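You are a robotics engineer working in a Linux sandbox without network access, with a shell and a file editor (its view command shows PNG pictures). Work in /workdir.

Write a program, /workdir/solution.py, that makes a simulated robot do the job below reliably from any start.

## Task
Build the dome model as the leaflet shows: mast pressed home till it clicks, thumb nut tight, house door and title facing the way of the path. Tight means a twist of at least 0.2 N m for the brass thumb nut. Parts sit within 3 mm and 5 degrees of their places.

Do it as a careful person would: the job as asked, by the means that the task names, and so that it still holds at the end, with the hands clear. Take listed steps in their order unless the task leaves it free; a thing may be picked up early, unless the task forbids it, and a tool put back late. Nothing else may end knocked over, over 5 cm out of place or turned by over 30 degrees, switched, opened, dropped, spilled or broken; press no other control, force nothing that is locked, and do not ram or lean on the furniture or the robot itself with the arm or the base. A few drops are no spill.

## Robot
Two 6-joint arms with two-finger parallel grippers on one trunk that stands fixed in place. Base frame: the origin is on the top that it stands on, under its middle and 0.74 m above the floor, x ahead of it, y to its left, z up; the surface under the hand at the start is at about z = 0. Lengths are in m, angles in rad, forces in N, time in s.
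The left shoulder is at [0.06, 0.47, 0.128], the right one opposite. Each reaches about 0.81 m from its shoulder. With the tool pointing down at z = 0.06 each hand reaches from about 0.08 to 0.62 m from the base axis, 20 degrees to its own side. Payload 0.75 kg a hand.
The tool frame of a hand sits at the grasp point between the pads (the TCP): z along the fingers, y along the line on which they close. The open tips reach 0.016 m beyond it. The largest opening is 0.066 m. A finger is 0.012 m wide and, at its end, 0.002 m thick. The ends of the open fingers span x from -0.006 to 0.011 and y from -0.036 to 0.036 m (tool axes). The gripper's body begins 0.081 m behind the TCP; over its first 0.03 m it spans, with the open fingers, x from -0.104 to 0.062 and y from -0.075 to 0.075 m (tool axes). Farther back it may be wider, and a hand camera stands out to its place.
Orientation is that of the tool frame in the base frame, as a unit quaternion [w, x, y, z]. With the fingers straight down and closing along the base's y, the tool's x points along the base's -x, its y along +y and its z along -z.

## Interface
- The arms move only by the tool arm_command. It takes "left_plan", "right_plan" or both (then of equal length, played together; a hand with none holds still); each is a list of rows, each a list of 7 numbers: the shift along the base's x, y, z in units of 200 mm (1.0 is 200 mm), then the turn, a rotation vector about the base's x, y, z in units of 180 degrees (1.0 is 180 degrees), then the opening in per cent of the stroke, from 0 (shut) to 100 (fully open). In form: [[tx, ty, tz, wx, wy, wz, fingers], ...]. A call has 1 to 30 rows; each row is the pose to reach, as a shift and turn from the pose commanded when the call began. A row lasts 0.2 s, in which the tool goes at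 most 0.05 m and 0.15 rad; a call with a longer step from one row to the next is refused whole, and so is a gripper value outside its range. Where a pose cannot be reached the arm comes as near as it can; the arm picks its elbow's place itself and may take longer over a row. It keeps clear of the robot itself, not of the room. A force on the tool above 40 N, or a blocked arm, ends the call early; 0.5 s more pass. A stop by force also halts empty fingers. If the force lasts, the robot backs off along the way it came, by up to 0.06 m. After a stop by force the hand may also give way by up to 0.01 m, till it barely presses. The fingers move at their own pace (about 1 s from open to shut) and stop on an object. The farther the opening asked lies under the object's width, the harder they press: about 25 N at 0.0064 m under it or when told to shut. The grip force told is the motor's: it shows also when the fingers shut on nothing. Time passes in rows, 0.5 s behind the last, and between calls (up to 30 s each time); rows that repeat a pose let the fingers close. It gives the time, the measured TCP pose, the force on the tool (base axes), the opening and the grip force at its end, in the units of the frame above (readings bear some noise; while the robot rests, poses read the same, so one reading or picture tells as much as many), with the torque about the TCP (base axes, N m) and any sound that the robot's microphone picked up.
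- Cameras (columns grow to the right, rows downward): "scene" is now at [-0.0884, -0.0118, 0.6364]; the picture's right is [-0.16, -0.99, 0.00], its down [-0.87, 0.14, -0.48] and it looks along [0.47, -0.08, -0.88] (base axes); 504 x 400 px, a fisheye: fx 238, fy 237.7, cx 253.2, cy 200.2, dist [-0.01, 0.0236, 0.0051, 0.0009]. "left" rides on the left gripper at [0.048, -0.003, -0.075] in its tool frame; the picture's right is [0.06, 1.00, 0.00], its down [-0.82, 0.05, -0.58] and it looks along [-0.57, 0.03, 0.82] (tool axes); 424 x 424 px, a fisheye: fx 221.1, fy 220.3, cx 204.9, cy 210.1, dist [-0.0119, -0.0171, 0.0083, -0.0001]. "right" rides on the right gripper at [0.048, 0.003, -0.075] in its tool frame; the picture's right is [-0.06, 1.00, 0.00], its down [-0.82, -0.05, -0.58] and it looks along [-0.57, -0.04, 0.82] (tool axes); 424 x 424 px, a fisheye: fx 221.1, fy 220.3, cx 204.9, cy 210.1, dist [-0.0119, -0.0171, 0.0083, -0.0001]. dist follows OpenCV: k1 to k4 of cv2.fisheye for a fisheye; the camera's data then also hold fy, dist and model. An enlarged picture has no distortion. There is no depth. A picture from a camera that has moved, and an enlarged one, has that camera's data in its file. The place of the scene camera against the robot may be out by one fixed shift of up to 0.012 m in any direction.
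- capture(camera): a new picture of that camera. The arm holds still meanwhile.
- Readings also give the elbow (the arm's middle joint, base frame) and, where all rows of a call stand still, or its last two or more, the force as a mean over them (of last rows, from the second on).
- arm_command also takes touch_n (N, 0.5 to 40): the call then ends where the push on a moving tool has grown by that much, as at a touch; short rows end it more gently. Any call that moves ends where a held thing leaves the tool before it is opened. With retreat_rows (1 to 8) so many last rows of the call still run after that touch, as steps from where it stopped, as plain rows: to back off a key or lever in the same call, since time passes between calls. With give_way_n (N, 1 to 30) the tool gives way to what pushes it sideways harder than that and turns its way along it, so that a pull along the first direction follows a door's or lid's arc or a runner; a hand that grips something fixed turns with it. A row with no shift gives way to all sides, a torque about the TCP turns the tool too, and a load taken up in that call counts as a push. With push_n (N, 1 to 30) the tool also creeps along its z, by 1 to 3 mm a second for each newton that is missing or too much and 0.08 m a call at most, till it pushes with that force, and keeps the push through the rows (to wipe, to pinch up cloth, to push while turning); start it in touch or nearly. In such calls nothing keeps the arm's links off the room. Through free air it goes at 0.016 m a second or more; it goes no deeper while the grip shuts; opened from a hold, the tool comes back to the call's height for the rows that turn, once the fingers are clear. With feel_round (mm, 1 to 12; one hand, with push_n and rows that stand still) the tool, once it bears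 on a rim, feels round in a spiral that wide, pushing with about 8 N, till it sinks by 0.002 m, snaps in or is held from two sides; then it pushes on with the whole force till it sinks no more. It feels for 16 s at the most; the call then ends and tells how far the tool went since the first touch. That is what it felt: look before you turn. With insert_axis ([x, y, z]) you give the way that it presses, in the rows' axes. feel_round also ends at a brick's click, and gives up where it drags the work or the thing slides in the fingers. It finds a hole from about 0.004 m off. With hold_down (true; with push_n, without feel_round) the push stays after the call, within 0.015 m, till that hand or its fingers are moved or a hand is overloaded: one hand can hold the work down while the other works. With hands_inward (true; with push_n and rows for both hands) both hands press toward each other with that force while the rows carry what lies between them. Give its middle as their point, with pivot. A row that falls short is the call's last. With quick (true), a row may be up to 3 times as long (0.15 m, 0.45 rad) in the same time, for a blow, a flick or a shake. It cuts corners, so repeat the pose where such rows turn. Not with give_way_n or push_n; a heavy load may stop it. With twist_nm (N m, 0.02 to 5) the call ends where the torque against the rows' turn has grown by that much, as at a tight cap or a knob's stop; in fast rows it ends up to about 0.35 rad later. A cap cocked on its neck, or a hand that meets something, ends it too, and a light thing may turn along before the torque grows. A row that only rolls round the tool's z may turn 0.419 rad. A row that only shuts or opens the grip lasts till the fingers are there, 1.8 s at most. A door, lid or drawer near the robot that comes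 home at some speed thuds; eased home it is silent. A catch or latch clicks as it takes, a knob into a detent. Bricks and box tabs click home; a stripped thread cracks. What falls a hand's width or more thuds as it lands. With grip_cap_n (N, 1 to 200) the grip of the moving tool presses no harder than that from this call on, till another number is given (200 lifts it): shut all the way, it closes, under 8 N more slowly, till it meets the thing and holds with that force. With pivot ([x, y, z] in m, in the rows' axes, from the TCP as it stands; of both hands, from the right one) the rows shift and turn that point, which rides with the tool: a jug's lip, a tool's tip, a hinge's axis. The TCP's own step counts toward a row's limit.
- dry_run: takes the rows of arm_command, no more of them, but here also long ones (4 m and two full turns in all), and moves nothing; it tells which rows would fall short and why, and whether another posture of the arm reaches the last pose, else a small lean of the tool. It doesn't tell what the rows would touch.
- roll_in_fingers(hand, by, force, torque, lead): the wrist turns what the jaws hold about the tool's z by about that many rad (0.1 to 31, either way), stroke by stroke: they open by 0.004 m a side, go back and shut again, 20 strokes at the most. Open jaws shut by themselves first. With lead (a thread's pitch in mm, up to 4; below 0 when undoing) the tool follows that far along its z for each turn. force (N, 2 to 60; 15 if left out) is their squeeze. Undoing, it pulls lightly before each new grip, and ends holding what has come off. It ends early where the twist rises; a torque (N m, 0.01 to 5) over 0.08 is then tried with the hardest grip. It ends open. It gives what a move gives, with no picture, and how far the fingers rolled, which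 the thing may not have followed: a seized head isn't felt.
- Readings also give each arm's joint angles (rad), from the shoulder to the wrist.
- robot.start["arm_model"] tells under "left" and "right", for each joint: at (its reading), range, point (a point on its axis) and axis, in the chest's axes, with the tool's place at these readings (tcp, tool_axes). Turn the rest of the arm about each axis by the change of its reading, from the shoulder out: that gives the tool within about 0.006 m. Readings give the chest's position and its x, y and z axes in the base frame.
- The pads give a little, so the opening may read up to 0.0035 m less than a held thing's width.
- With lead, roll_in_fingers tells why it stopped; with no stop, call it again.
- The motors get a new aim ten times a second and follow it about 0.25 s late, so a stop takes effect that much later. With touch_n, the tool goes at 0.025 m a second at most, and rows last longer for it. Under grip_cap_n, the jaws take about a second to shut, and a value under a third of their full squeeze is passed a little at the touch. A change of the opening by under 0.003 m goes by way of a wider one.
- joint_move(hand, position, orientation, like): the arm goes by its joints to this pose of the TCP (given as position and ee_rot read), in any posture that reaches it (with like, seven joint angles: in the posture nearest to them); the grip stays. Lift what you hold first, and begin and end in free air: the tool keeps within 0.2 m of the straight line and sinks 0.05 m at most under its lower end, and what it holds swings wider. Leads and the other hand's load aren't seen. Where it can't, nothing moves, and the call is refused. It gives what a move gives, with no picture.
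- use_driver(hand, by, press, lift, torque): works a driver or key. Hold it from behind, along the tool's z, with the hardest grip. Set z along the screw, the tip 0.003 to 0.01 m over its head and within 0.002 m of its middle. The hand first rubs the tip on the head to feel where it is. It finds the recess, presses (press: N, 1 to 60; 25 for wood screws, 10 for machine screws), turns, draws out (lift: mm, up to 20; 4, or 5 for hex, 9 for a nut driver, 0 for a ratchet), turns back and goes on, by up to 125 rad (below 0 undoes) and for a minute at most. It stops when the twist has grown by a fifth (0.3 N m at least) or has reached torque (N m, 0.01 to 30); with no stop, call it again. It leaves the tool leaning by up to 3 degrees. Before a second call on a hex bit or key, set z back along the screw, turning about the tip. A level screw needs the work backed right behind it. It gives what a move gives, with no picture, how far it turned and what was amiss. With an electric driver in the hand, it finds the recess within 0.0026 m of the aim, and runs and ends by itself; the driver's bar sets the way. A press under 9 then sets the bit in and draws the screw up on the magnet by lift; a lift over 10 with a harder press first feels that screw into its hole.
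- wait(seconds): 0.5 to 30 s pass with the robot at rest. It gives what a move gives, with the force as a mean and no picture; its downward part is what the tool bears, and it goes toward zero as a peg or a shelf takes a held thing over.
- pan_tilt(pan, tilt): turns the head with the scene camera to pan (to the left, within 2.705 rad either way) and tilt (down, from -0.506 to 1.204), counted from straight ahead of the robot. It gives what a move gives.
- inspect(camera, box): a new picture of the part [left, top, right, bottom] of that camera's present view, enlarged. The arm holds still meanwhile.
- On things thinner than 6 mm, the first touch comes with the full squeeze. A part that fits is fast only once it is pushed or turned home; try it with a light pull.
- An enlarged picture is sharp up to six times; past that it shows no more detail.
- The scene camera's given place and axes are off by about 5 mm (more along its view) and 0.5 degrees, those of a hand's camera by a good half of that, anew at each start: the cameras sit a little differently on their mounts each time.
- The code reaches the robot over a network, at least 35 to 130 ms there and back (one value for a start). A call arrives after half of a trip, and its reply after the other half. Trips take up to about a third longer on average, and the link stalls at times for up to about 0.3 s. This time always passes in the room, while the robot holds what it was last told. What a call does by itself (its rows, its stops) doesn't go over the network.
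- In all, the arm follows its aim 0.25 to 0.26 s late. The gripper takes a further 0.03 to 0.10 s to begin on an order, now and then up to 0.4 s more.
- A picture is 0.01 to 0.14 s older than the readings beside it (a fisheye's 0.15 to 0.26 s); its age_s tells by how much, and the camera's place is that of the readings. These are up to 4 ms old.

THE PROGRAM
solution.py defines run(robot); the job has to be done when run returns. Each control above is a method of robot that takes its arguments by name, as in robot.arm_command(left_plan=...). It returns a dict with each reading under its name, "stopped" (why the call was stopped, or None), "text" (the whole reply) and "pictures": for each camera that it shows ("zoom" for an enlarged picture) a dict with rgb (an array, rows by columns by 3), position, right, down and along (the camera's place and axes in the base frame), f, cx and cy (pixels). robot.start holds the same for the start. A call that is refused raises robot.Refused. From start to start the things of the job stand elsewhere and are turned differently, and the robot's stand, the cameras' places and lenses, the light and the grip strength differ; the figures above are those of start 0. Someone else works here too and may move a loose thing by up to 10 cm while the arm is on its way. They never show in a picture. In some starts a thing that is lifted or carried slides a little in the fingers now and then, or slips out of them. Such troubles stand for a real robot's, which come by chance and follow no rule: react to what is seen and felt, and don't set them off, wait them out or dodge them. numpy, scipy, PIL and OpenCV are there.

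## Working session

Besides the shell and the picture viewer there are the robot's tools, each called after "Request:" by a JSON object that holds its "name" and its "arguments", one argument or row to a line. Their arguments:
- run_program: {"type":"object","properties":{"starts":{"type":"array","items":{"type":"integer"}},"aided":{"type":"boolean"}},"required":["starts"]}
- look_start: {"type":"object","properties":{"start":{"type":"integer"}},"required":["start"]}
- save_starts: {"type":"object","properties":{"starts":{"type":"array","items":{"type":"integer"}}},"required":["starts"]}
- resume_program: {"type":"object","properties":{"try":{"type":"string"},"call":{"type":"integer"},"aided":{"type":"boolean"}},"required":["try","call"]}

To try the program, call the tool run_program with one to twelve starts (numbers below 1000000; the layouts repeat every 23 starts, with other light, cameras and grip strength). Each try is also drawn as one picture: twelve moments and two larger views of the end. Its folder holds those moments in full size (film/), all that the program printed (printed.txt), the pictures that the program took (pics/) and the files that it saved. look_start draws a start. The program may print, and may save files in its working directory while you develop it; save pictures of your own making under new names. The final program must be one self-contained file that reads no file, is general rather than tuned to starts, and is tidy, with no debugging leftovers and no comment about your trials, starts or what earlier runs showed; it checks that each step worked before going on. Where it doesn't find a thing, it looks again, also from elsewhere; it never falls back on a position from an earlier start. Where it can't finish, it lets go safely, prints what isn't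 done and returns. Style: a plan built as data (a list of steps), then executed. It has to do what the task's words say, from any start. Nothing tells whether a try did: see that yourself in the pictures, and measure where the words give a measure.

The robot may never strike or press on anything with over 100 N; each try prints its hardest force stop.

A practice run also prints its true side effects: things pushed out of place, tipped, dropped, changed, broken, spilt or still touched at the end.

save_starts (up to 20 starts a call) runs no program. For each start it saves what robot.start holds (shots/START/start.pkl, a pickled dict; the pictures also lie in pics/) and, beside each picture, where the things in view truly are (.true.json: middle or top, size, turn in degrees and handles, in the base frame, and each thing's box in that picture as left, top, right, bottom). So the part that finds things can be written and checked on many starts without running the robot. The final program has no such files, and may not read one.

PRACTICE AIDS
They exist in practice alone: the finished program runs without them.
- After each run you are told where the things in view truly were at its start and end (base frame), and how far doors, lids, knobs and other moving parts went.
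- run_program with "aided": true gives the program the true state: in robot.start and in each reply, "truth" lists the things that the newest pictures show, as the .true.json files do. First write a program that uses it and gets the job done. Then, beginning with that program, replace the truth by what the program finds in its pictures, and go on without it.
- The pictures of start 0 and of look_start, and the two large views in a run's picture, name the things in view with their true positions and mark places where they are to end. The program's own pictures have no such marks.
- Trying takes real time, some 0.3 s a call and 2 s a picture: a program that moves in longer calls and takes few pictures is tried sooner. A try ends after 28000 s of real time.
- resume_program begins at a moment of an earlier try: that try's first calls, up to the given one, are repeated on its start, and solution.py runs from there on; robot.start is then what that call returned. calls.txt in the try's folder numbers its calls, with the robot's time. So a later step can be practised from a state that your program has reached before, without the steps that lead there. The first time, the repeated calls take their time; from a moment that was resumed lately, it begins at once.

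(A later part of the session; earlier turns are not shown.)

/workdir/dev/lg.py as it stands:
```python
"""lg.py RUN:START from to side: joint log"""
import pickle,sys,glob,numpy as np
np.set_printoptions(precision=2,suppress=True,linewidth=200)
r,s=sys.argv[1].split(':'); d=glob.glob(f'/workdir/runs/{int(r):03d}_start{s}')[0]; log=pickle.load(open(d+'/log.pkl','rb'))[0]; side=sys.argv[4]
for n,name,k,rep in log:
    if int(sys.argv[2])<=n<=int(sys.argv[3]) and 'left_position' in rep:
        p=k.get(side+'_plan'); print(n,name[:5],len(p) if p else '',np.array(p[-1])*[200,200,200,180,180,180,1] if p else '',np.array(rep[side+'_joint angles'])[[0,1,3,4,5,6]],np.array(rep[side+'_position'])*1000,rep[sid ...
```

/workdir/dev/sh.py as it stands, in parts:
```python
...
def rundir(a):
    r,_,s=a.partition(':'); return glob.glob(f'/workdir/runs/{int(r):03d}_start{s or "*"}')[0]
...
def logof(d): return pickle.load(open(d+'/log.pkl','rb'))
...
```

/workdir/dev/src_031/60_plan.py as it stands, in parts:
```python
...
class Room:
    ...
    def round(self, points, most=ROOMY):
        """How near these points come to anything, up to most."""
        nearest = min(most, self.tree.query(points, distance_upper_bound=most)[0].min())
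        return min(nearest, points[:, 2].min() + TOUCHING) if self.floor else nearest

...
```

```bash
cd /workdir && head -40 runs/031_start56/trace.txt | grep -v "   leg" | cut -c1-260; echo; grep -E "wring|nut \[|heard|check (nut|mast)" runs/031_start32/trace.txt | cut -c1-200
```

```text
[10 14s] find board [ 251.2   31.2   26.7] 170 [ 0. -0.  1.] 0.89/0.64
[14 14s]   fit [11, 12, 13, 14]  board:0.90 | board[-0.2 0.2 -0.4 -0.1 -0.1 0. ]
[15 14s] find leaflet [641.3  -4.5 130.9] 1 [ 0. -0.  1.] 0.92/0.83
[16 14s] find rack [ 417.2  265.5   65.4] -91 [ 0.  0.  1.] 0.79/0.49
[17 14s] find holder [ 406.4  381.3   11.4] -86 [ 0. -0.  1.] 0.86/0.56
[18 14s] find ring [ 442.5 -249.     5.2] 0 [ 0. -0.  1.] 0.95/0.86
[19 14s] find house [  81.9 -241.    18.4] -19 [ 0. -0.  1.] 0.96/0.76
[20 14s] find hub [ 231.5 -189.5   10.2] 51 [ 0. -0.  1.] 0.75/0.68
[21 14s] find disc [ 183.1   46.8   23.9] 12 [ 0. -0.  1.] 0.13/0.14
[22 14s] find disc [ 202.6   78.6   24.1] 25 [ 0. -0.  1.] 0.20/0.18
[23 14s] find disc [189.7  -1.8  24. ] 24 [-0. -0.  1.] 0.15/0.14
[24 14s] find disc [236.9 -33.1  24. ] 0 [ 0.  0.  1.] 0.12/0.13
[25 14s] find nut [ 348.5 -488.7   14. ] 12 [-0.  0.  1.] 0.83/0.63
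[26 14s] find red tree [ 568.9  412.8   17.3] 59 [ 1. -0.  0.] 0.47/0.61
[27 14s] find red tree [ 562.8  406.    30.2] 8 [ 0.  0.  1.] 0.74/0.45
[28 14s] find red tree [ 504.7  374.5   46.9] 8 [-0. -0.  1.] 0.74/0.51
[29 14s] find red tree [ 421.1  599.5   30.1] 34 [-0. -0. -1.] 0.36/0.12
[30 14s] find green tree 1 [ 196.7  418.3   30.2] 2 [-0.  0.  1.] 0.84/0.81
[31 14s] find green tree 2 [ 449.9  505.7   30.1] 23 [ 0.  0.  1.] 0.69/0.49
[32 14s] find green tree 2 [ 410.1  474.4   37.8] 41 [ 0.  0.  1.] 0.74/0.67
[33 14s]   fit [33]  board:0.90 rack:0.74 holder:0.91 | left hand[ 8.2 -0.2 -1.1 -0.1 -0.7 1.3]
[34 14s]   fit [34]  board:0.90 rack:0.76 holder:0.88 | right hand[-3.6 -1.3 1.4 -1.1 -1.1 -2.6]
[36 14s] plan house 1.7 [(0, 'r', 89, 30), (1, 'r', 89, 30)]
[41 98s]   fit [39, 40, 41]  house:0.97 board:0.82 | left hand[-0.6 -0.4 -0.4 -0.  0.3 0.1] right hand[-5.8 -2.6 -4.5 -0.1 0.1 -0. ] house[-0.  0.  0.5 -0.2 -0.4 -0.1] board[ 0.7 -1.1 -0.  0. -0.  0.2]
[45 101s]   fit [43, 44, 45]  house:0.89 board:0.74 | left hand[-0.3 -0.1 -0.1 -0.  0.  0. ] right hand[ 0.4 -0.1 0.4 -0.1 -0. -0.1] house[-0.1 -0.2 -0.1 -0. -0.  0.2] board[ 0.1 -0.2 0.  0. -0.  0.1]
[45 101s]    line 10.0 [-1.6  0.2  0.2] [ 0.7 -0.2  0.4] 
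[46 104s]    line 5.2 [-0.2 -0.3  0.2] [ 0.2 -0.2  0.2] 
[47 104s]    creep 22.0 [-0.1  0.2 -0.1] 0.0 [1.3, 2.3, 1.1]
[48 105s]    creep 20.0 [ 0.3  0.5 -0.3] 0.9 [1.4, 2.0, 0.8]
[49 106s]    creep 17.7 [ 0.3  0.3 -0.2] 1.5 [0.4, 1.7, 0.9]
[50 107s]    creep 14.5 [ 0.1  0.4 -0.3] 1.0 [0.6, 1.3, 1.4]

[21 13s] find nut [ 308.5 -347.4   14. ] 12 [-0.  0.  1.] 0.86/0.73
[127 201s]    >> arm_command heard: snap
[139 209s] check mast [ 0.1  0.  -0.   0. ]
[762 881s] near nut [-0.9  1.1  0.2  0.2  0.   0.4]
[787 901s] nut [-0.1 -0.4  6.8  0.7] hand [-0.2  0.  26.4]
[791 904s] nut [-0.1 -0.3  6.9  0.7] hand [  0.    0.1  26.4]
[794 910s] wring 0.1 [ 0.  0.  4.  5.]
[801 918s] nut [-0.1 -0.1  6.2  1. ] hand [  0.    0.3  25.8]
[805 920s] nut [ 0.  -0.1  6.3  1.2] hand [  0.7   0.4  25.7]
[810 930s] wring 0.09 [ 5.  3.  0.  5.  1.  3.]
[817 938s] nut [ 0.1 -0.2  5.6  1.3] hand [  0.8   1.4  22.6]
[834 952s] near nut [-0.3  0.1 -0.3 -0.7  0.5 -0.4]
[838 953s] nut [-0.  -0.1  5.4  1.1] hand [-0.1  0.  25.4]
[840 958s]    >> arm_command heard: pop
[843 963s] wring 0.08 [ 5.  7.  0.  0.  1.  3.]
[850 972s] nut [ 0.6  0.1  5.4  0.8] hand [  0.5   0.2  28.8]
[867 987s] near nut [-0.3 -0.1 -0.4 -1.2  0.3  0.1]
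[884 999s] nut [ 0.1  0.7  5.8  1.2] hand [  1.9   1.9  23. ]
[889 1009s] wring 0.07 [ 7.  2.  0.  2.  3.  3.]
[896 1017s] nut [ 1.3  0.5  4.4  0.6] hand [ 1.3 -0.  21.1]
[913 1032s] near nut [-1.   0.  -0.5 -1.   0.4  0.4]
[917 1034s] nut [ 1.3  0.2  4.5  0.5] hand [  0.8   0.1  24.7]
[922 1044s] wring 0.06 [ 3.  5.  3.  2.  2.  5.]
[929 1052s] nut [ 1.1  0.2  3.6  0.5] hand [  0.5   1.3  26. ]
[933 1054s] nut [ 0.7  0.6  3.8  1. ] hand [  0.8   0.9  26.3]
[938 1064s] wring 0.06 [ 5.  2.  4.  4.  1.  3.]
[945 1072s] nut [ 0.7  0.3  2.6  0.7] hand [  0.9   1.7  26.7]
[962 1087s] near nut [-0.4  0.5  0.8 -0.5  0.6  0.1]
[966 1088s] nut [ 1.   0.1  2.8  0.7] hand [  0.4   0.1  23.2]
[971 1098s] wring 0.06 [ 4.  2.  4.  1.  2.  3.]
[978 1107s] nut [ 0.9 -0.1  1.7  0.6] hand [  0.6   0.1  22.9]
[982 1109s] nut [ 0.8  0.1  2.   0.8] hand [  0.7   0.4  23.1]
[999 1136s] wring 0.06 [  4.   5.   0.   4.   2.   2.   1.   4.   0.   3.   4.  14.  22.  21.  26.  23.  22.  10.]
[1006 1144s] nut [-1.   0.7  1.5  1.9] hand [ 3.8 -0.4 27. ]
[1024 1161s] near nut [-1.   0.1 -0.9 -1.2  0.7  0.4]
[1028 1162s] nut [-0.5  0.   1.5  0.8] hand [  0.7   0.7  20.8]
[1034 1172s] wring 0.06 [ 26.  13.  15.  10.  14.  24.  33.]
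[1040 1177s] nut [-0.1  0.3  1.5  0.9] hand [  2.    0.2  24.1]
[1057 1192s] near nut [-0.7  0.7  0.1 -0.8  0.3  0.6]
[1061 1193s] nut [ 0.3 -0.2  1.7  0.6] hand [ 0.2 -0.1 21.9]
[1067 1203s] wring 0.06 [ 33.  25.  23.  12.   9.  16.  31.]
[1072 1207s] check nut [-0.  -0.   1.4  0.7]
```

```bash
cd /workdir && grep -E "wring|nut \[|heard|check (nut|mast)" runs/031_start49/trace.txt | cut -c1-200;  python dev/lg.py 031:32 825 872 right; cat dev/an24.py
```

```text
[21 13s] find nut [ 445.8 -456.    14. ] 12 [-0.  0.  1.] 0.85/0.69
[145 213s]    >> arm_command heard: snap
[155 220s] check mast [ 0.1  0.  -0.   0.1]
[771 892s] near nut [ 0.7  0.9 -0.2 -0.3 -0.3 -0.2]
[799 919s] nut [-0.1  0.4  6.6  0.3] hand [-0.9  0.7 24.2]
[803 922s] nut [-0.1  0.4  6.5  0.4] hand [-0.7  0.8 24.1]
[805 926s] wring 0.1 [ 0.  1.  5.]
[812 935s] nut [-0.2  0.1  6.3  0.5] hand [ 1.5 -0.5 23.2]
[830 955s] near nut [-0.6 -0.5  0.7 -0.9  0.1  0.2]
[834 957s] nut [-0.1  0.2  6.2  0.6] hand [ 0.7 -0.4 27. ]
[835 959s]    >> arm_command heard: pop
[839 967s] wring 0.08 [ 5.  2.  2.  3.  0.  1.]
[846 975s] nut [-1.1 -0.6  6.2  0.4] hand [  0.3   0.3  31.2]
[863 990s] near nut [-1.  -0.4 -0.5 -0.9  0.1  0.1]
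[880 1003s] nut [ 0.7 -1.3  7.1  0.8] hand [ 2.2 -1.9 24.1]
[885 1013s] wring 0.06 [ 3.  7.  4.  6.  6.  0.]
[892 1021s] nut [-0.4 -1.2  5.2  0.4] hand [ 2.  -0.7 25.6]
[911 1040s] near nut [-0.8 -0.2 -1.9 -0.9  0.2  0.4]
[915 1041s] nut [-0.2 -1.   5.3  0.4] hand [ 0.3 -0.9 23.5]
[920 1051s] wring 0.05 [ 7.  2.  9.  4.  8.  1.]
[927 1060s] nut [ 0.7 -0.9  4.4  0.9] hand [ 0.4 -1.6 25.7]
[931 1062s] nut [ 0.4 -1.1  4.5  0.6] hand [ 0.6 -1.  25.8]
[936 1072s] wring 0.06 [ 9.  4.  1.  3.  2.  4.]
[943 1080s] nut [ 0.3 -0.8  3.5  0.5] hand [ 0.  -0.5 25.4]
[947 1082s] nut [ 0.1 -0.8  3.5  0.3] hand [-0.2 -0.2 25.5]
[952 1092s] wring 0.06 [ 4.   0.5  4.5  4.5  2.5  5.5]
[959 1101s] nut [ 0.6 -0.6  2.7  0.6] hand [ 0.1 -0.9 25. ]
[963 1103s] nut [ 0.5 -0.7  2.8  0.4] hand [ 0.9 -0.9 25.3]
[968 1113s] wring 0.05 [ 5.5  3.   6.   3.   6.   7. ]
[975 1121s] nut [ 0.1 -0.6  1.8  0.3] hand [ 1.3 -1.2 24.9]
[994 1140s] near nut [-0.5  0.6  0.2 -0.8  0.1 -0.2]
[998 1141s] nut [-0.2 -0.8  1.8  0.1] hand [-0.2 -0.5 22.2]
[1017 1172s] wring 0.05 [  7.   4.   2.   7.   2.   7.   1.   4.   6.   3.   5.   7.   7.  13.  11.  23.  22.  26.  33.  27.]
[1024 1180s] nut [ 1.2 -0.4  1.3  1.2] hand [-0.7 -1.7 23.6]
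[1028 1182s] nut [ 0.2 -0.9  1.2  0.4] hand [ 0.1 -0.8 22.2]
[1034 1192s] wring 0.05 [ 33.  11.  28.  34.  34.  30.  10.]
[1039 1195s] check nut [-0.2  0.8  1.1  1.1]
826 arm_c 10 [-0.31 -2.78 -0.44  0.    0.    0.   60.61] [ 1.16  0.64  0.67  0.06  1.79 -2.61] [260.7  15.4 211.6] [5.0, 10.0, 3.1] 0.0402
827 arm_c 1 [-0.25  0.38 -3.    0.    0.   -0.   60.61] [ 1.16  0.64  0.68  0.06  1.78 -2.61] [259.9  15.7 208.4] [4.9, 10.1, 2.2] 0.0402
828 arm_c 1 [ 0.15  0.38 -2.99  0.    0.   -0.   60.61] [ 1.16  0.63  0.7   0.06  1.76 -2.61] [259.7  15.8 205.6] [4.6, 10.1, 3.8] 0.0402
829 arm_c 1 [ 0.24  0.32 -2.99  0.    0.   -0.   60.61] [ 1.16  0.63  0.71  0.06  1.76 -2.61] [259.8  16.3 203. ] [4.1, 11.4, 3.8] 0.0402
830 arm_c 1 [ 0.19  0.08 -2.99  0.    0.   -0.   60.61] [ 1.16  0.63  0.73  0.06  1.74 -2.61] [259.9  16.8 199.3] [4.7, 10.8, 3.4] 0.0402
831 arm_c 1 [ 0.14 -0.15 -2.99  0.    0.   -0.   60.61] [ 1.16  0.62  0.75  0.06  1.73 -2.61] [259.6  16.1 196.6] [4.6, 10.1, 3.2] 0.0402
832 arm_c 1 [ 0.3   0.2  -2.99  0.    0.   -0.   60.61] [ 1.16  0.62  0.76  0.06  1.72 -2.61] [259.7  16.4 193.6] [4.5, 10.2, 2.4] 0.0402
833 arm_c 1 [ 0.25  0.06 -2.99  0.    0.   -0.   60.61] [ 1.16  0.62  0.78  0.06  1.71 -2.61] [259.7  16.6 190.6] [4.4, 10.2, 2.8] 0.0402
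834 arm_c 1 [ 0.26 -0.03 -2.4   0.    0.   -0.   60.61] [ 1.16  0.61  0.79  0.06  1.69 -2.61] [259.8  16.5 187.8] [4.8, 10.4, 3.3] 0.0402
835 arm_c 3 [0. 0. 0. 0. 0. 0. 0.] [ 1.16  0.61  0.8   0.06  1.69 -2.62] [259.8  16.5 187.8] [4.4, 9.7, 1.8] 0.0258
839 arm_c 7 [ -0.     0.    -0.19  -1.61   6.77 -68.4    0.  ] [ 1.16  0.61  0.8   0.06  1.68 -1.42] [259.7  16.6 187.6] [4.4, 8.7, 0.0] 0.0258
840 arm_c 7 [ -0.     0.    -0.19  -1.61   6.77 -68.4    0.  ] [ 1.16  0.61  0.8   0.06  1.69 -0.22] [258.7  15.3 187.8] [1.0, 4.3, -0.9] 0.0258
841 arm_c 7 [ -0.     0.    -0.19  -1.61   6.77 -68.4    0.  ] [1.16 0.61 0.81 0.07 1.69 0.98] [257.7  16.3 188.3] [-0.2, 0.5, -0.5] 0.0258
842 arm_c 7 [ -0.     0.    -0.19  -1.61   6.77 -68.4    0.  ] [1.16 0.61 0.81 0.07 1.68 2.18] [258.   16.6 188.3] [4.6, 9.6, 2.2] 0.0258
843 arm_c 6 [ -0.     0.    -0.08  -0.7    2.93 -29.64   0.  ] [1.16 0.6  0.81 0.06 1.68 2.7 ] [258.1  16.  188.3] [1.9, 3.5, 0.6] 0.0258
844 arm_c 3 [ 0.    0.    0.    0.    0.    0.   60.61] [1.16 0.6  0.81 0.06 1.68 2.7 ] [257.9  15.7 188.6] [0.8, 3.4, -1.6] 0.0398
845 arm_c 11 [  0.     0.     0.     3.73 -15.65 158.18  60.61] [ 1.16  0.6   0.81  0.06  1.68 -0.07] [258.7  15.8 187.4] [4.1, 9.8, 2.8] 0.0398
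846 arm_c 11 [  0.     0.     0.     3.73 -15.65 158.18  60.61] [ 1.16  0.6   0.81  0.06  1.69 -2.84] [258.1  15.5 190.9] [-0.2, 2.5, -0.7] 0.0398
847 arm_c 5 [  0.     0.     0.    -0.34   1.41 -14.25  60.61] [ 1.16  0.6   0.81  0.06  1.69 -2.6 ] [258.5  15.6 191.1] [0.1, 0.1, -0.4] 0.0398
851 arm_c 8 [ 0.96  1.63 30.09 -0.37  0.16  0.02 60.61] [ 1.16  0.66  0.59  0.06  1.85 -2.59] [258.5  15.7 227. ] [-3.5, -7.8, -3.2] 0.0398
855 arm_c 3 [ 0.25 -0.01 -4.69  0.07 -0.32  0.56 60.61] [ 1.16  0.67  0.62  0.06  1.81 -2.59] [260.   18.4 212.3] [5.0, 10.7, 3.9] 0.0398
859 arm_c 10 [-0.77 -2.25 -1.21  0.    0.    0.   60.61] [ 1.16  0.66  0.63  0.06  1.81 -2.6 ] [261.7  15.9 212.8] [4.1, 10.3, 3.7] 0.0398
860 arm_c 9 [-2.5   0.32 -4.79  0.    0.    0.   60.61] [ 1.16  0.64  0.69  0.06  1.78 -2.6 ] [259.3  15.9 205.4] [6.0, 10.6, 3.7] 0.0398
861 arm_c 1 [-0.05  0.17 -2.99  0.    0.   -0.   60.61] [ 1.16  0.64  0.7   0.06  1.77 -2.6 ] [259.3  16.4 203.9] [5.0, 9.4, 3.0] 0.0398
862 arm_c 1 [-0.06 -0.07 -2.99  0.    0.   -0.   60.61] [ 1.16  0.63  0.72  0.06  1.75 -2.6 ] [259.   15.6 201.1] [5.6, 10.1, 3.2] 0.0398
863 arm_c 1 [ 0.09  0.33 -2.99  0.    0.   -0.   60.61] [ 1.16  0.63  0.74  0.06  1.74 -2.6 ] [258.8  15.9 198.3] [4.8, 10.1, 3.2] 0.0398
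864 arm_c 1 [ 0.19  0.2  -2.99  0.    0.   -0.   60.61] [ 1.16  0.62  0.76  0.06  1.73 -2.6 ] [258.7  15.6 195.7] [4.8, 9.0, 2.3] 0.0398
865 arm_c 1 [ 0.24  0.35 -2.99  0.    0.   -0.   60.61] [ 1.16  0.62  0.76  0.06  1.72 -2.6 ] [259.   16.1 194.2] [4.7, 9.1, 2.7] 0.0398
866 arm_c 1 [ 0.08  0.11 -3.    0.    0.   -0.   60.61] [ 1.16  0.62  0.78  0.06  1.71 -2.6 ] [259.1  16.1 189.3] [4.8, 9.3, 2.7] 0.0398
867 arm_c 1 [ 0.04  0.1  -1.29  0.    0.   -0.   60.61] [ 1.16  0.62  0.79  0.05  1.7  -2.6 ] [258.8  16.  187.5] [4.5, 10.7, 2.6] 0.0398
868 arm_c 3 [0. 0. 0. 0. 0. 0. 0.] [ 1.16  0.61  0.8   0.06  1.69 -2.6 ] [258.6  15.8 187.5] [4.4, 8.7, 2.3] 0.0258
869 arm_c 1 [-0.01  0.02 -3.    0.    0.   -0.    0.  ] [ 1.16  0.61  0.81  0.06  1.68 -2.6 ] [258.6  16.  187.3] [4.1, 8.9, 4.2] 0.0258
870 arm_c 1 [-0.01  0.02 -3.    0.    0.   -0.    0.  ] [ 1.16  0.6   0.83  0.06  1.67 -2.6 ] [258.4  15.2 186.8] [3.0, 7.5, 4.0] 0.0258
871 arm_c 1 [-0.01  0.02 -3.    0.    0.   -0.    0.  ] [ 1.16  0.59  0.84  0.06  1.66 -2.6 ] [258.6  15.6 186.3] [3.7, 9.0, 6.5] 0.0258
872 arm_c 1 [-0.01  0.02 -3.    0.    0.   -0.    0.  ] [ 1.16  0.58  0.86  0.06  1.64 -2.6 ] [258.4  15.1 186.3] [3.3, 6.8, 7.1] 0.0258
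from sh import *
for a,lo,hi in (('27:39',1060,1200),('27:30',950,1150),('30:40',1010,1100),('26:7',900,1000)):
    L,F,_=logof(rundir(a)); print(a); last=None
    for n,nm,k,r in L:
        if lo<=n<=hi:
            if r.get('heard'): print('  ',n,r['heard'])
            t={x['name'][:9]:x for x in r.get('truth') or [] if x['name'][:4] in('crow','clam','site')}
            if len(t)==3:
                s=' '.join(f"{k}{np.round((np.array(x['centre'])-np.array(t['site boar']['centre']))*1000,1)}/{x['tilt']:.1f}" for k,x in t.items() if k!='site boar')
                if s!=last: print('  ',n,s); last=s
```

```bash
cd /workdir && cat > dev/an27.py <<'E'
from sh import *
for a in sys.argv[1:]:
    a,lo,hi=a.rsplit(':',2); lo,hi=int(lo),int(hi)
    L,F,_=logof(rundir(a)); print(a); last=None
    for n,nm,k,r in L:
        if lo<=n<=hi:
            if r.get('heard'): print('  ',n,r['heard'])
            t={x['name'][:9]:x for x in r.get('truth') or [] if x['name'][:4] in('crow','clam','site')}
            if len(t)==3:
                s=' '.join(f"{k}{np.round((np.array(x['centre'])-np.array(t['site boar']['centre']))*1000,1)}/{x['tilt']:.1f}" for k,x in t.items() if k!='site boar')
                if s!=last: print('  ',n,s); last=s
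E
cd dev; python an27.py 31:32:780:1100 31:49:780:1060; cd ..; python dev/lg.py 031:32 872 890 right | cut -c1-170;  python dev/lg.py 031:49 828 886 right | cut -c1-170
```

```text
31:32
   780 crown hub[   0.    0.  124.]/0.0 clamp dis[  0.  -1. 137.]/0.0
   806 crown hub[  0.  -1. 124.]/0.0 clamp dis[  0.  -1. 137.]/0.0
   810 crown hub[   0.    0.  124.]/0.0 clamp dis[  0.  -1. 137.]/0.0
   811 crown hub[  0.  -1. 124.]/0.0 clamp dis[  0.  -1. 137.]/0.0
   840 pop
   840 crown hub[ -1.  -1. 125.]/1.0 clamp dis[ -1.  -1. 138.]/1.0
   841 crown hub[ -2.   0. 125.]/1.0 clamp dis[ -2.   0. 138.]/1.0
   842 crown hub[ -1.   1. 125.]/1.0 clamp dis[ -2.   0. 138.]/1.0
   843 crown hub[ -1.   0. 125.]/1.0 clamp dis[ -2.   0. 139.]/1.0
   844 crown hub[ -1.   0. 125.]/1.0 clamp dis[ -1.  -1. 138.]/1.0
   868 crown hub[ -1.   0. 125.]/0.0 clamp dis[ -1.  -1. 138.]/0.0
   870 crown hub[ -1.  -1. 124.]/1.0 clamp dis[ -2.  -1. 138.]/1.0
   871 crown hub[ -1.   0. 124.]/0.0 clamp dis[ -1.  -1. 137.]/0.0
   872 crown hub[ -1.  -1. 124.]/1.0 clamp dis[ -1.  -1. 137.]/1.0
   874 crown hub[ -1.   0. 124.]/0.0 clamp dis[ -1.   0. 137.]/0.0
   875 crown hub[ -1.  -1. 124.]/0.0 clamp dis[ -1.  -1. 137.]/0.0
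   876 crown hub[ -1.   0. 124.]/0.0 clamp dis[ -1.   0. 137.]/0.0
   877 crown hub[   0.    0.  124.]/0.0 clamp dis[ -1.   0. 137.]/0.0
   880 crown hub[   0.    0.  124.]/0.0 clamp dis[ -1.  -1. 137.]/0.0
   881 crown hub[ -2.  -2. 128.]/1.0 clamp dis[ -3.  -2. 142.]/1.0
   883 crown hub[ -2.  -2. 129.]/1.0 clamp dis[ -3.  -2. 142.]/1.0
   885 crown hub[ -3.  -1. 129.]/1.0 clamp dis[ -3.  -1. 142.]/1.0
   886 crown hub[ -3.   0. 129.]/1.0 clamp dis[ -3.  -1. 142.]/1.0
   887 crown hub[ -3.   0. 127.]/1.0 clamp dis[ -4.   0. 140.]/1.0
   888 crown hub[ -2.  -1. 127.]/1.0 clamp dis[ -3.  -1. 140.]/1.0
   890 crown hub[ -2.  -1. 125.]/1.0 clamp dis[ -3.  -1. 138.]/1.0
   918 crown hub[ -3.   0. 125.]/1.0 clamp dis[ -3.  -1. 138.]/1.0
   919 crown hub[ -2.  -1. 125.]/1.0 clamp dis[ -3.  -1. 138.]/1.0
   920 crown hub[ -3.  -1. 127.]/2.0 clamp dis[ -4.  -2. 140.]/2.0
   921 crown hub[ -3.  -1. 127.]/2.0 clamp dis[ -4.  -2. 141.]/2.0
   922 crown hub[ -3.  -1. 126.]/2.0 clamp dis[ -4.  -1. 139.]/2.0
   923 crown hub[ -2.  -1. 125.]/1.0 clamp dis[ -3.  -1. 138.]/1.0
   930 crown hub[ -2.  -1. 125.]/1.0 clamp dis[ -3.  -2. 138.]/1.0
   934 crown hub[ -2.  -2. 125.]/1.0 clamp dis[ -3.  -2. 139.]/1.0
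   935 crown hub[ -3.  -2. 125.]/2.0 clamp dis[ -4.  -3. 139.]/2.0
   936 crown hub[ -4.  -2. 127.]/2.0 clamp dis[ -5.  -2. 140.]/2.0
   937 crown hub[ -3.  -1. 127.]/2.0 clamp dis[ -4.  -2. 140.]/2.0
   938 crown hub[ -3.  -1. 127.]/1.0 clamp dis[ -4.  -1. 140.]/1.0
   939 crown hub[ -2.  -1. 125.]/1.0 clamp dis[ -3.  -1. 138.]/1.0
   963 crown hub[ -3.  -1. 125.]/1.0 clamp dis[ -3.  -1. 138.]/1.0
   967 crown hub[ -3.   0. 125.]/1.0 clamp dis[ -4.   0. 138.]/1.0
   968 crown hub[ -3.  -1. 125.]/1.0 clamp dis[ -3.  -1. 138.]/1.0
   969 crown hub[ -3.   0. 125.]/2.0 clamp dis[ -4.  -1. 138.]/2.0
   970 crown hub[ -3.  -1. 125.]/2.0 clamp dis[ -4.  -1. 139.]/2.0
   971 crown hub[ -3.  -1. 125.]/2.0 clamp dis[ -4.  -1. 138.]/2.0
   972 crown hub[ -3.   0. 125.]/1.0 clamp dis[ -4.  -1. 138.]/1.0
   979 crown hub[ -3.  -1. 125.]/1.0 clamp dis[ -4.  -1. 138.]/1.0
   983 crown hub[ -3.  -1. 125.]/2.0 clamp dis[ -4.  -1. 139.]/2.0
   984 crown hub[ -3.  -1. 126.]/2.0 clamp dis[ -4.  -2. 139.]/2.0
   987 crown hub[ -3.  -2. 126.]/2.0 clamp dis[ -4.  -2. 140.]/2.0
   988 crown hub[ -3.  -1. 127.]/2.0 clamp dis[ -4.  -2. 140.]/2.0
   989 crown hub[ -3.  -2. 127.]/2.0 clamp dis[ -4.  -2. 140.]/2.0
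   990 crown hub[ -3.  -2. 127.]/2.0 clamp dis[ -5.  -2. 140.]/2.0
   991 crown hub[ -4.  -2. 127.]/2.0 clamp dis[ -5.  -2. 140.]/2.0
   992 crown hub[ -4.  -2. 127.]/2.0 clamp dis[ -6.  -3. 140.]/2.0
   993 crown hub[ -4.  -2. 127.]/2.0 clamp dis[ -5.  -2. 140.]/2.0
   994 crown hub[ -4.  -1. 127.]/2.0 clamp dis[ -5.  -2. 140.]/2.0
   996 crown hub[ -4.  -2. 127.]/2.0 clamp dis[ -5.  -2. 140.]/2.0
   997 crown hub[ -3.  -1. 127.]/2.0 clamp dis[ -4.  -1. 140.]/2.0
   998 crown hub[ -2.  -1. 127.]/1.0 clamp dis[ -3.  -1. 140.]/1.0
   999 crown hub[ -2.  -1. 127.]/1.0 clamp dis[ -3.  -2. 140.]/1.0
   1000 crown hub[  1.  -2. 125.]/1.0 clamp dis[  0.  -2. 138.]/1.0
   1025 crown hub[  0.  -1. 125.]/0.0 clamp dis[ -1.  -1. 138.]/0.0
   1029 crown hub[ -1.  -1. 125.]/1.0 clamp dis[ -2.  -2. 138.]/1.0
   1030 crown hub[ -1.  -2. 125.]/1.0 clamp dis[ -2.  -2. 139.]/1.0
   1031 crown hub[ -1.  -1. 125.]/1.0 clamp dis[ -1.  -2. 139.]/1.0
   1032 crown hub[ -1.  -2. 126.]/1.0 clamp dis[ -1.  -2. 139.]/1.0
   1033 crown hub[ -1.  -1. 126.]/1.0 clamp dis[ -1.  -1. 139.]/1.0
   1034 crown hub[ -1.  -1. 126.]/1.0 clamp dis[ -2.  -1. 139.]/1.0
   1035 crown hub[ -1.  -1. 125.]/1.0 clamp dis[ -1.  -2. 138.]/1.0
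   1058 crown hub[ -1.  -1. 125.]/1.0 clamp dis[ -2.  -1. 138.]/1.0
   1068 crown hub[ -1.  -1. 125.]/0.0 clamp dis[ -1.  -1. 138.]/0.0
31:49
   780 crown hub[ -1.   0. 124.]/0.0 clamp dis[ -1.   0. 137.]/0.0
   835 pop
   835 crown hub[ -1.  -1. 126.]/0.0 clamp dis[ -1.   0. 140.]/0.0
   836 crown hub[ -1.  -1. 127.]/1.0 clamp dis[ -2.   0. 140.]/1.0
   837 crown hub[ -2.   0. 127.]/1.0 clamp dis[ -3.   1. 140.]/1.0
   838 crown hub[ -2.   1. 128.]/1.0 clamp dis[ -2.   2. 141.]/1.0
   839 crown hub[ -1.   1. 128.]/1.0 clamp dis[ -2.   2. 141.]/1.0
   840 crown hub[ -1.   1. 125.]/1.0 clamp dis[ -2.   1. 138.]/1.0
   864 crown hub[ -1.   1. 125.]/1.0 clamp dis[ -1.   1. 138.]/1.0
   865 crown hub[ -1.   0. 125.]/1.0 clamp dis[ -2.   0. 138.]/1.0
   866 crown hub[ -1.   0. 124.]/1.0 clamp dis[ -2.   0. 138.]/1.0
   867 crown hub[ -2.  -1. 124.]/1.0 clamp dis[ -2.  -1. 137.]/1.0
   871 crown hub[ -1.  -1. 124.]/1.0 clamp dis[ -2.  -1. 137.]/1.0
   872 crown hub[ -1.   0. 124.]/1.0 clamp dis[ -2.   0. 137.]/1.0
   873 crown hub[ -1.   0. 124.]/0.0 clamp dis[ -1.   0. 137.]/0.0
   875 crown hub[ -1.   1. 124.]/1.0 clamp dis[ -1.   1. 137.]/1.0
   876 crown hub[   0.    1.  124.]/1.0 clamp dis[ -1.   2. 137.]/1.0
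   877 crown hub[ -2.  -2. 126.]/1.0 clamp dis[ -3.  -2. 139.]/1.0
   881 crown hub[ -2.  -2. 127.]/1.0 clamp dis[ -2.  -2. 140.]/1.0
   882 crown hub[ -3.  -3. 127.]/2.0 clamp dis[ -4.  -3. 140.]/2.0
   883 crown hub[ -5.  -1. 127.]/2.0 clamp dis[ -5.  -1. 140.]/2.0
   884 crown hub[ -3.   0. 127.]/2.0 clamp dis[ -4.   1. 140.]/2.0
   885 crown hub[ -3.   0. 127.]/1.0 clamp dis[ -3.   1. 140.]/1.0
   886 crown hub[ -3.   0. 125.]/1.0 clamp dis[ -3.   1. 138.]/1.0
   912 crown hub[ -3.   0. 125.]/1.0 clamp dis[ -3.   0. 138.]/1.0
   916 crown hub[ -3.  -1. 125.]/1.0 clamp dis[ -4.  -1. 139.]/1.0
   917 crown hub[ -4.  -1. 126.]/2.0 clamp dis[ -4.  -1. 139.]/2.0
   918 crown hub[ -4.  -1. 126.]/2.0 clamp dis[ -5.  -1. 139.]/2.0
   919 crown hub[ -4.   1. 126.]/2.0 clamp dis[ -4.   1. 139.]/2.0
   920 crown hub[ -3.   0. 126.]/1.0 clamp dis[ -4.   0. 139.]/1.0
   921 crown hub[ -3.  -1. 125.]/1.0 clamp dis[ -3.  -1. 138.]/1.0
   928 crown hub[ -3.   0. 125.]/1.0 clamp dis[ -4.   0. 138.]/1.0
   932 crown hub[ -3.  -1. 128.]/1.0 clamp dis[ -3.  -1. 141.]/1.0
   933 crown hub[ -3.  -1. 127.]/2.0 clamp dis[ -4.  -1. 141.]/2.0
   934 crown hub[ -4.   0. 125.]/2.0 clamp dis[ -4.   1. 138.]/2.0
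   935 crown hub[ -3.   0. 126.]/1.0 clamp dis[ -4.   0. 139.]/1.0
   936 crown hub[ -3.  -1. 126.]/1.0 clamp dis[ -4.   0. 140.]/1.0
   937 crown hub[ -3.   0. 125.]/1.0 clamp dis[ -3.   0. 138.]/1.0
   948 crown hub[ -3.  -1. 126.]/1.0 clamp dis[ -4.  -1. 140.]/1.0
   949 crown hub[ -3.   0. 126.]/1.0 clamp dis[ -4.   0. 140.]/1.0
   950 crown hub[ -3.   0. 126.]/2.0 clamp dis[ -4.   0. 139.]/2.0
   951 crown hub[ -3.   0. 125.]/1.0 clamp dis[ -3.   1. 138.]/1.0
   952 crown hub[ -3.  -1. 125.]/1.0 clamp dis[ -3.  -1. 138.]/1.0
   953 crown hub[ -2.  -1. 125.]/1.0 clamp dis[ -3.  -1. 138.]/1.0
   960 crown hub[ -3.  -1. 125.]/1.0 clamp dis[ -3.  -1. 138.]/1.0
   964 crown hub[ -2.  -2. 126.]/1.0 clamp dis[ -3.  -2. 139.]/1.0
   965 crown hub[ -3.  -2. 126.]/2.0 clamp dis[ -4.  -2. 140.]/2.0
   966 crown hub[ -4.  -1. 126.]/2.0 clamp dis[ -5.   0. 139.]/2.0
   967 crown hub[ -3.   0. 126.]/2.0 clamp dis[ -4.   1. 139.]/2.0
   968 crown hub[ -3.   1. 126.]/1.0 clamp dis[ -3.   1. 139.]/1.0
   969 crown hub[ -3.   0. 125.]/1.0 clamp dis[ -3.   0. 138.]/1.0
   995 crown hub[ -3.   0. 125.]/1.0 clamp dis[ -4.   1. 138.]/1.0
   999 crown hub[ -3.   0. 125.]/2.0 clamp dis[ -4.   1. 138.]/2.0
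   1000 crown hub[ -4.   0. 125.]/2.0 clamp dis[ -5.   1. 138.]/2.0
   1001 crown hub[ -3.   0. 125.]/2.0 clamp dis[ -4.   1. 138.]/2.0
   1002 crown hub[ -3.  -1. 127.]/2.0 clamp dis[ -4.   0. 140.]/2.0
   1006 crown hub[ -4.  -1. 127.]/2.0 clamp dis[ -4.   0. 140.]/2.0
   1007 crown hub[ -4.  -1. 126.]/2.0 clamp dis[ -4.   0. 139.]/2.0
   1008 crown hub[ -4.  -1. 126.]/2.0 clamp dis[ -5.  -1. 139.]/2.0
   1009 crown hub[ -4.  -1. 126.]/2.0 clamp dis[ -5.   0. 139.]/2.0
   1011 crown hub[ -4.   0. 126.]/2.0 clamp dis[ -5.   0. 139.]/2.0
   1015 crown hub[ -4.   0. 126.]/2.0 clamp dis[ -5.   0. 140.]/2.0
   1016 crown hub[ -3.  -1. 126.]/2.0 clamp dis[ -4.   0. 140.]/2.0
   1017 crown hub[ -3.  -1. 127.]/2.0 clamp dis[ -4.  -1. 140.]/2.0
   1018 crown hub[ -2.  -2. 125.]/1.0 clamp dis[ -3.  -2. 138.]/1.0
   1025 crown hub[ -3.   0. 125.]/2.0 clamp dis[ -4.   0. 138.]/2.0
   1026 crown hub[ -3.  -1. 125.]/2.0 clamp dis[ -4.   0. 138.]/2.0
   1029 crown hub[ -3.  -1. 125.]/2.0 clamp dis[ -4.  -1. 138.]/2.0
   1030 crown hub[ -3.  -1. 125.]/2.0 clamp dis[ -4.   0. 138.]/2.0
   1031 crown hub[ -4.  -1. 125.]/2.0 clamp dis[ -5.   0. 138.]/2.0
   1032 crown hub[ -4.  -1. 125.]/2.0 clamp dis[ -5.  -1. 139.]/2.0
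   1033 crown hub[ -5.  -1. 126.]/2.0 clamp dis[ -6.  -1. 139.]/2.0
   1034 crown hub[ -6.  -2. 127.]/3.0 clamp dis[ -7.  -1. 140.]/3.0
   1035 crown hub[   3.    0.  125.]/1.0 clamp dis[   3.    0.  138.]/1.0
872 arm_c 1 [-0.01  0.02 -3.    0.    0.   -0.    0.  ] [ 1.16  0.58  0.86  0.06  1.64 -2.6 ] [258.4  15.1 186.3] [3.3, 6.8, 7.1] 0.0258
873 arm_c 1 [-0.    0.02 -3.    0.    0.   -0.    0.  ] [ 1.16  0.58  0.87  0.06  1.63 -2.6 ] [258.5  15.3 186.2] [2.9, 6.3, 8.7] 0.0258
874 arm_c 1 [-0.    0.02 -3.    0.    0.   -0.    0.  ] [ 1.16  0.57  0.87  0.06  1.62 -2.6 ] [258.7  15.8 186.1] [2.4, 5.8, 10.6] 0.0258
875 arm_c 1 [-0.    0.02 -3.    0.    0.   -0.    0.  ] [ 1.16  0.56  0.89  0.06  1.61 -2.6 ] [258.5  15.2 186.1] [2.8, 5.5, 11.4] 0.0258
876 arm_c 1 [-0.    0.02 -3.    0.    0.   -0.    0.  ] [ 1.16  0.56  0.9   0.06  1.6  -2.6 ] [258.8  16.  186. ] [2.7, 4.7, 12.6] 0.0258
877 arm_c 1 [ 0.    0.02 -3.    0.    0.   -0.    0.  ] [ 1.16  0.55  0.91  0.06  1.59 -2.6 ] [258.8  16.  185.9] [2.1, 3.8, 14.6] 0.0258
878 arm_c 1 [ 0.    0.02 -3.    0.    0.   -0.    0.  ] [ 1.16  0.55  0.92  0.05  1.57 -2.6 ] [258.8  15.9 185.9] [2.4, 4.4, 16.5] 0.0258
879 arm_c 1 [ 0.    0.01 -3.    0.    0.   -0.    0.  ] [ 1.16  0.54  0.94  0.05  1.56 -2.6 ] [258.8  15.8 185.5] [1.2, 3.7, 16.6] 0.0258
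880 arm_c 1 [ 0.01  0.01 -3.    0.    0.   -0.    0.  ] [ 1.16  0.54  0.95  0.05  1.55 -2.6 ] [258.9  15.6 181.1] [0.2, 1.8, 14.7] 0.0262
881 arm_c 5 [-0.07 -0.11 25.98 -0.   -0.    0.    0.  ] [ 1.16  0.58  0.87  0.06  1.64 -2.6 ] [257.   13.6 185.3] [-3.8, -8.1, -0.6] 0.0258
885 arm_c 7 [ -0.     0.    -0.19  -1.48   6.4  -68.44   0.  ] [ 1.16  0.59  0.85  0.06  1.65 -1.41] [256.3  15.3 185.3] [-2.5, -7.0, 0.0] 0.0258
886 arm_c 7 [ -0.     0.    -0.19  -1.48   6.4  -68.44   0.  ] [ 1.16  0.59  0.85  0.06  1.65 -0.21] [256.3  15.5 185.2] [-0.6, -3.0, -0.3] 0.0258
887 arm_c 7 [ -0.     0.    -0.19  -1.48   6.4  -68.44   0.  ] [1.17 0.59 0.86 0.06 1.64 0.99] [256.1  16.4 183.6] [2.3, 5.3, 2.2] 0.0258
888 arm_c 7 [ -0.     0.    -0.19  -1.48   6.4  -68.44   0.  ] [1.16 0.59 0.86 0.06 1.65 2.19] [256.6  15.1 183.1] [-2.5, -5.6, 0.1] 0.0258
889 arm_c 6 [ -0.     0.    -0.08  -0.63   2.74 -29.26   0.  ] [1.16 0.59 0.86 0.06 1.65 2.7 ] [256.4  14.8 183.2] [-1.5, -6.4, 0.4] 0.0258
890 arm_c 3 [ 0.    0.    0.    0.    0.    0.   60.61] [1.16 0.59 0.86 0.06 1.65 2.71] [256.6  14.7 183.3] [-1.7, -4.9, -1.7] 0.0398
828 arm_c 1 [ 0.24  0.33 -3.   -0.   -0.    0.   60.61] [ 1.24  0.63  0.77 -0.04  1.77 -2.6 ] [235.9  13.1 189.6] [4.4, 9.4, 3.4] 0.0403
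829 arm_c 1 [ 0.29  0.21 -3.   -0.   -0.    0.   60.61] [ 1.24  0.62  0.78 -0.04  1.76 -2.6 ] [235.8  13.1 186.2] [3.0, 9.4, 2.2] 0.0403
830 arm_c 1 [ 0.34  0.2  -3.   -0.   -0.    0.   60.61] [ 1.24  0.62  0.8  -0.04  1.75 -2.6 ] [235.9  12.9 183.6] [3.7, 9.8, 2.4] 0.0403
831 arm_c 3 [0. 0. 0. 0. 0. 0. 0.] [ 1.24  0.61  0.81 -0.04  1.74 -2.6 ] [235.8  12.8 183.2] [4.1, 8.8, 1.8] 0.0262
835 arm_c 7 [  0.    -0.    -0.19   2.16   0.17 -68.72   0.  ] [ 1.24  0.61  0.8  -0.03  1.75 -1.4 ] [234.5  12.6 185.5] [0.1, -1.2, -3.8] 0.0262
836 arm_c 7 [  0.    -0.    -0.19   2.16   0.17 -68.72   0.  ] [ 1.24  0.61  0.8  -0.03  1.75 -0.2 ] [234.7  13.  186. ] [0.7, 0.3, -2.2] 0.0262
837 arm_c 7 [  0.    -0.    -0.19   2.16   0.17 -68.72   0.  ] [ 1.24  0.61  0.8  -0.03  1.75  1.  ] [234.4  14.  186.2] [1.7, 4.3, 0.5] 0.0262
838 arm_c 7 [  0.    -0.    -0.19   2.16   0.17 -68.72   0.  ] [ 1.24  0.61  0.8  -0.03  1.75  2.2 ] [234.8  13.5 187.1] [1.5, 2.3, 0.4] 0.0262
839 arm_c 6 [  0.    -0.    -0.08   0.89   0.07 -28.46   0.  ] [ 1.24  0.61  0.8  -0.03  1.75  2.69] [235.1  13.3 187. ] [-1.3, -3.9, -4.7] 0.0262
840 arm_c 3 [ 0.    0.    0.    0.    0.    0.   60.61] [ 1.24  0.61  0.8  -0.03  1.75  2.7 ] [235.1  13.3 187.2] [-0.1, -2.1, -1.7] 0.0403
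841 arm_c 11 [  0.     0.     0.    -4.99  -0.38 158.83  60.61] [ 1.24  0.61  0.79 -0.03  1.76 -0.07] [234.9  12.8 188.4] [-0.3, -0.5, -0.6] 0.0403
842 arm_c 11 [  0.     0.     0.    -4.99  -0.38 158.83  60.61] [ 1.24  0.61  0.79 -0.03  1.75 -2.84] [235.1  12.7 187.9] [-0.9, -1.0, -0.2] 0.0403
843 arm_c 5 [  0.     0.     0.     0.45   0.03 -14.32  60.61] [ 1.24  0.61  0.8  -0.03  1.75 -2.6 ] [235.   12.7 187.4] [0.0, 0.5, -0.4] 0.0403
847 arm_c 8 [ 0.59  2.23 30.18 -0.38  0.13 -0.01 60.61] [ 1.24  0.67  0.57 -0.03  1.92 -2.6 ] [234.9  13.6 222.8] [-2.7, -9.5, -3.3] 0.0403
851 arm_c 3 [-0.34 -0.06 -5.5   0.24 -0.62 -0.56 60.61] [ 1.24  0.67  0.62 -0.04  1.87 -2.59] [237.   15.6 208.4] [4.0, 10.5, 3.3] 0.0403
855 arm_c 10 [-2.18 -2.26 -2.32  0.    0.    0.   60.61] [ 1.24  0.66  0.65 -0.04  1.86 -2.59] [236.4  14.3 206. ] [4.9, 10.2, 2.5] 0.0403
856 arm_c 9 [-1.58 -0.88 -2.9   0.    0.    0.   60.61] [ 1.24  0.64  0.7  -0.04  1.83 -2.58] [234.2  13.3 202.7] [3.1, 11.2, 2.8] 0.0403
857 arm_c 1 [ 0.31 -0.   -3.   -0.   -0.    0.   60.61] [ 1.24  0.64  0.72 -0.04  1.82 -2.58] [233.8  12.5 199.8] [3.1, 9.4, 2.0] 0.0403
858 arm_c 1 [ 0.37  0.32 -3.   -0.   -0.    0.   60.61] [ 1.24  0.63  0.72 -0.04  1.81 -2.58] [234.2  13.5 199.4] [3.2, 8.7, 2.9] 0.0403
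859 arm_c 1 [ 0.33 -0.14 -3.   -0.   -0.    0.   60.61] [ 1.24  0.63  0.73 -0.04  1.8  -2.58] [234.2  14.1 195.9] [4.4, 10.2, 2.5] 0.0403
860 arm_c 1 [ 0.32 -0.4  -3.   -0.   -0.    0.   60.61] [ 1.24  0.63  0.75 -0.04  1.79 -2.58] [234.1  13.7 192.6] [4.2, 9.5, 2.8] 0.0403
861 arm_c 1 [ 0.37 -0.27 -3.   -0.   -0.    0.   60.61] [ 1.24  0.63  0.77 -0.04  1.77 -2.58] [234.2  13.9 187.3] [3.2, 11.0, 3.5] 0.0403
862 arm_c 1 [ 0.33 -0.4  -3.   -0.   -0.    0.   60.61] [ 1.24  0.62  0.8  -0.04  1.76 -2.58] [233.9  12.8 185.3] [4.1, 10.4, 2.8] 0.0403
863 arm_c 1 [ 0.27  0.16 -2.23 -0.   -0.    0.   60.61] [ 1.24  0.62  0.81 -0.04  1.75 -2.58] [233.8  12.6 182.6] [4.0, 10.0, 2.8] 0.0403
864 arm_c 3 [0. 0. 0. 0. 0. 0. 0.] [ 1.24  0.61  0.82 -0.04  1.74 -2.58] [233.8  12.6 182.5] [4.1, 9.6, 2.1] 0.0262
865 arm_c 1 [ 0.   -0.03 -3.   -0.   -0.    0.    0.  ] [ 1.24  0.6   0.84 -0.04  1.72 -2.58] [233.8  12.  182.1] [3.0, 9.2, 4.3] 0.0262
866 arm_c 1 [ 0.   -0.03 -3.   -0.   -0.    0.    0.  ] [ 1.24  0.59  0.85 -0.04  1.71 -2.58] [233.6  11.5 181.8] [4.2, 8.6, 4.4] 0.0262
867 arm_c 1 [ 0.   -0.03 -3.   -0.   -0.    0.    0.  ] [ 1.24  0.58  0.87 -0.04  1.7  -2.58] [233.2  10.9 181.1] [2.7, 7.5, 6.4] 0.0262
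868 arm_c 1 [ 0.   -0.03 -3.   -0.   -0.    0.    0.  ] [ 1.24  0.58  0.88 -0.04  1.69 -2.58] [233.1  10.1 181.1] [2.3, 6.4, 7.3] 0.0262
869 arm_c 1 [ 0.   -0.03 -3.   -0.   -0.    0.    0.  ] [ 1.24  0.57  0.89 -0.04  1.68 -2.58] [233.3  10.3 181. ] [1.3, 6.5, 9.0] 0.0262
870 arm_c 1 [-0.   -0.03 -3.   -0.   -0.    0.    0.  ] [ 1.24  0.56  0.91 -0.04  1.66 -2.58] [233.1   9.7 181. ] [2.1, 6.2, 10.0] 0.0262
871 arm_c 1 [-0.   -0.02 -3.   -0.   -0.    0.    0.  ] [ 1.24  0.56  0.92 -0.04  1.65 -2.58] [233.5  10.5 180.8] [1.8, 4.1, 11.6] 0.0262
872 arm_c 1 [-0.   -0.02 -3.   -0.   -0.    0.    0.  ] [ 1.24  0.55  0.93 -0.04  1.64 -2.58] [233.6  10.5 180.7] [1.9, 3.2, 12.8] 0.0262
873 arm_c 1 [-0.   -0.02 -3.   -0.   -0.    0.    0.  ] [ 1.24  0.55  0.93 -0.04  1.64 -2.58] [234.   11.5 180.5] [2.1, 2.7, 14.8] 0.0262
874 arm_c 1 [-0.   -0.02 -3.   -0.   -0.    0.    0.  ] [ 1.24  0.54  0.94 -0.04  1.62 -2.58] [233.9  11.  180.4] [0.8, 3.6, 16.5] 0.0262
875 arm_c 1 [-0.   -0.02 -3.   -0.   -0.    0.    0.  ] [ 1.24  0.54  0.95 -0.04  1.61 -2.58] [234.4  12.  180.2] [1.1, 1.5, 17.3] 0.0262
876 arm_c 1 [-0.   -0.02 -3.   -0.   -0.    0.    0.  ] [ 1.24  0.54  0.96 -0.04  1.6  -2.58] [234.7  12.7 178.4] [1.0, 2.7, 18.0] 0.0262
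877 arm_c 5 [ 0.06  0.22 29.03  0.    0.   -0.    0.  ] [ 1.24  0.58  0.88 -0.04  1.7  -2.58] [232.5   9.9 180.5] [-4.0, -7.7, -0.4] 0.0262
881 arm_c 7 [  0.    -0.    -0.19   2.74  -0.03 -68.7    0.  ] [ 1.24  0.59  0.86 -0.04  1.71 -1.39] [232.7  10.8 181.8] [-1.8, -6.8, 0.0] 0.0262
882 arm_c 7 [  0.    -0.    -0.19   2.74  -0.03 -68.7    0.  ] [ 1.24  0.59  0.86 -0.04  1.71 -0.18] [232.4  10.7 181.8] [-2.2, -4.2, -0.2] 0.0262
883 arm_c 7 [  0.    -0.    -0.19   2.74  -0.03 -68.7    0.  ] [ 1.24  0.59  0.86 -0.04  1.71  1.01] [232.2  11.5 182.1] [-1.8, -1.7, 0.2] 0.0262
884 arm_c 7 [  0.    -0.    -0.19   2.74  -0.03 -68.7    0.  ] [ 1.24  0.59  0.86 -0.04  1.71  2.21] [233.1  11.7 181.9] [1.4, 1.9, 0.4] 0.0262
885 arm_c 6 [  0.    -0.    -0.08   1.12  -0.01 -28.     0.  ] [ 1.24  0.59  0.86 -0.04  1.71  2.7 ] [233.2  11.4 181.8] [0.6, 1.7, 0.1] 0.0262
886 arm_c 3 [ 0.    0.    0.    0.    0.    0.   60.61] [ 1.24  0.59  0.86 -0.04  1.71  2.7 ] [233.2  11.4 181.8] [1.0, 1.4, 1.3] 0.04
```

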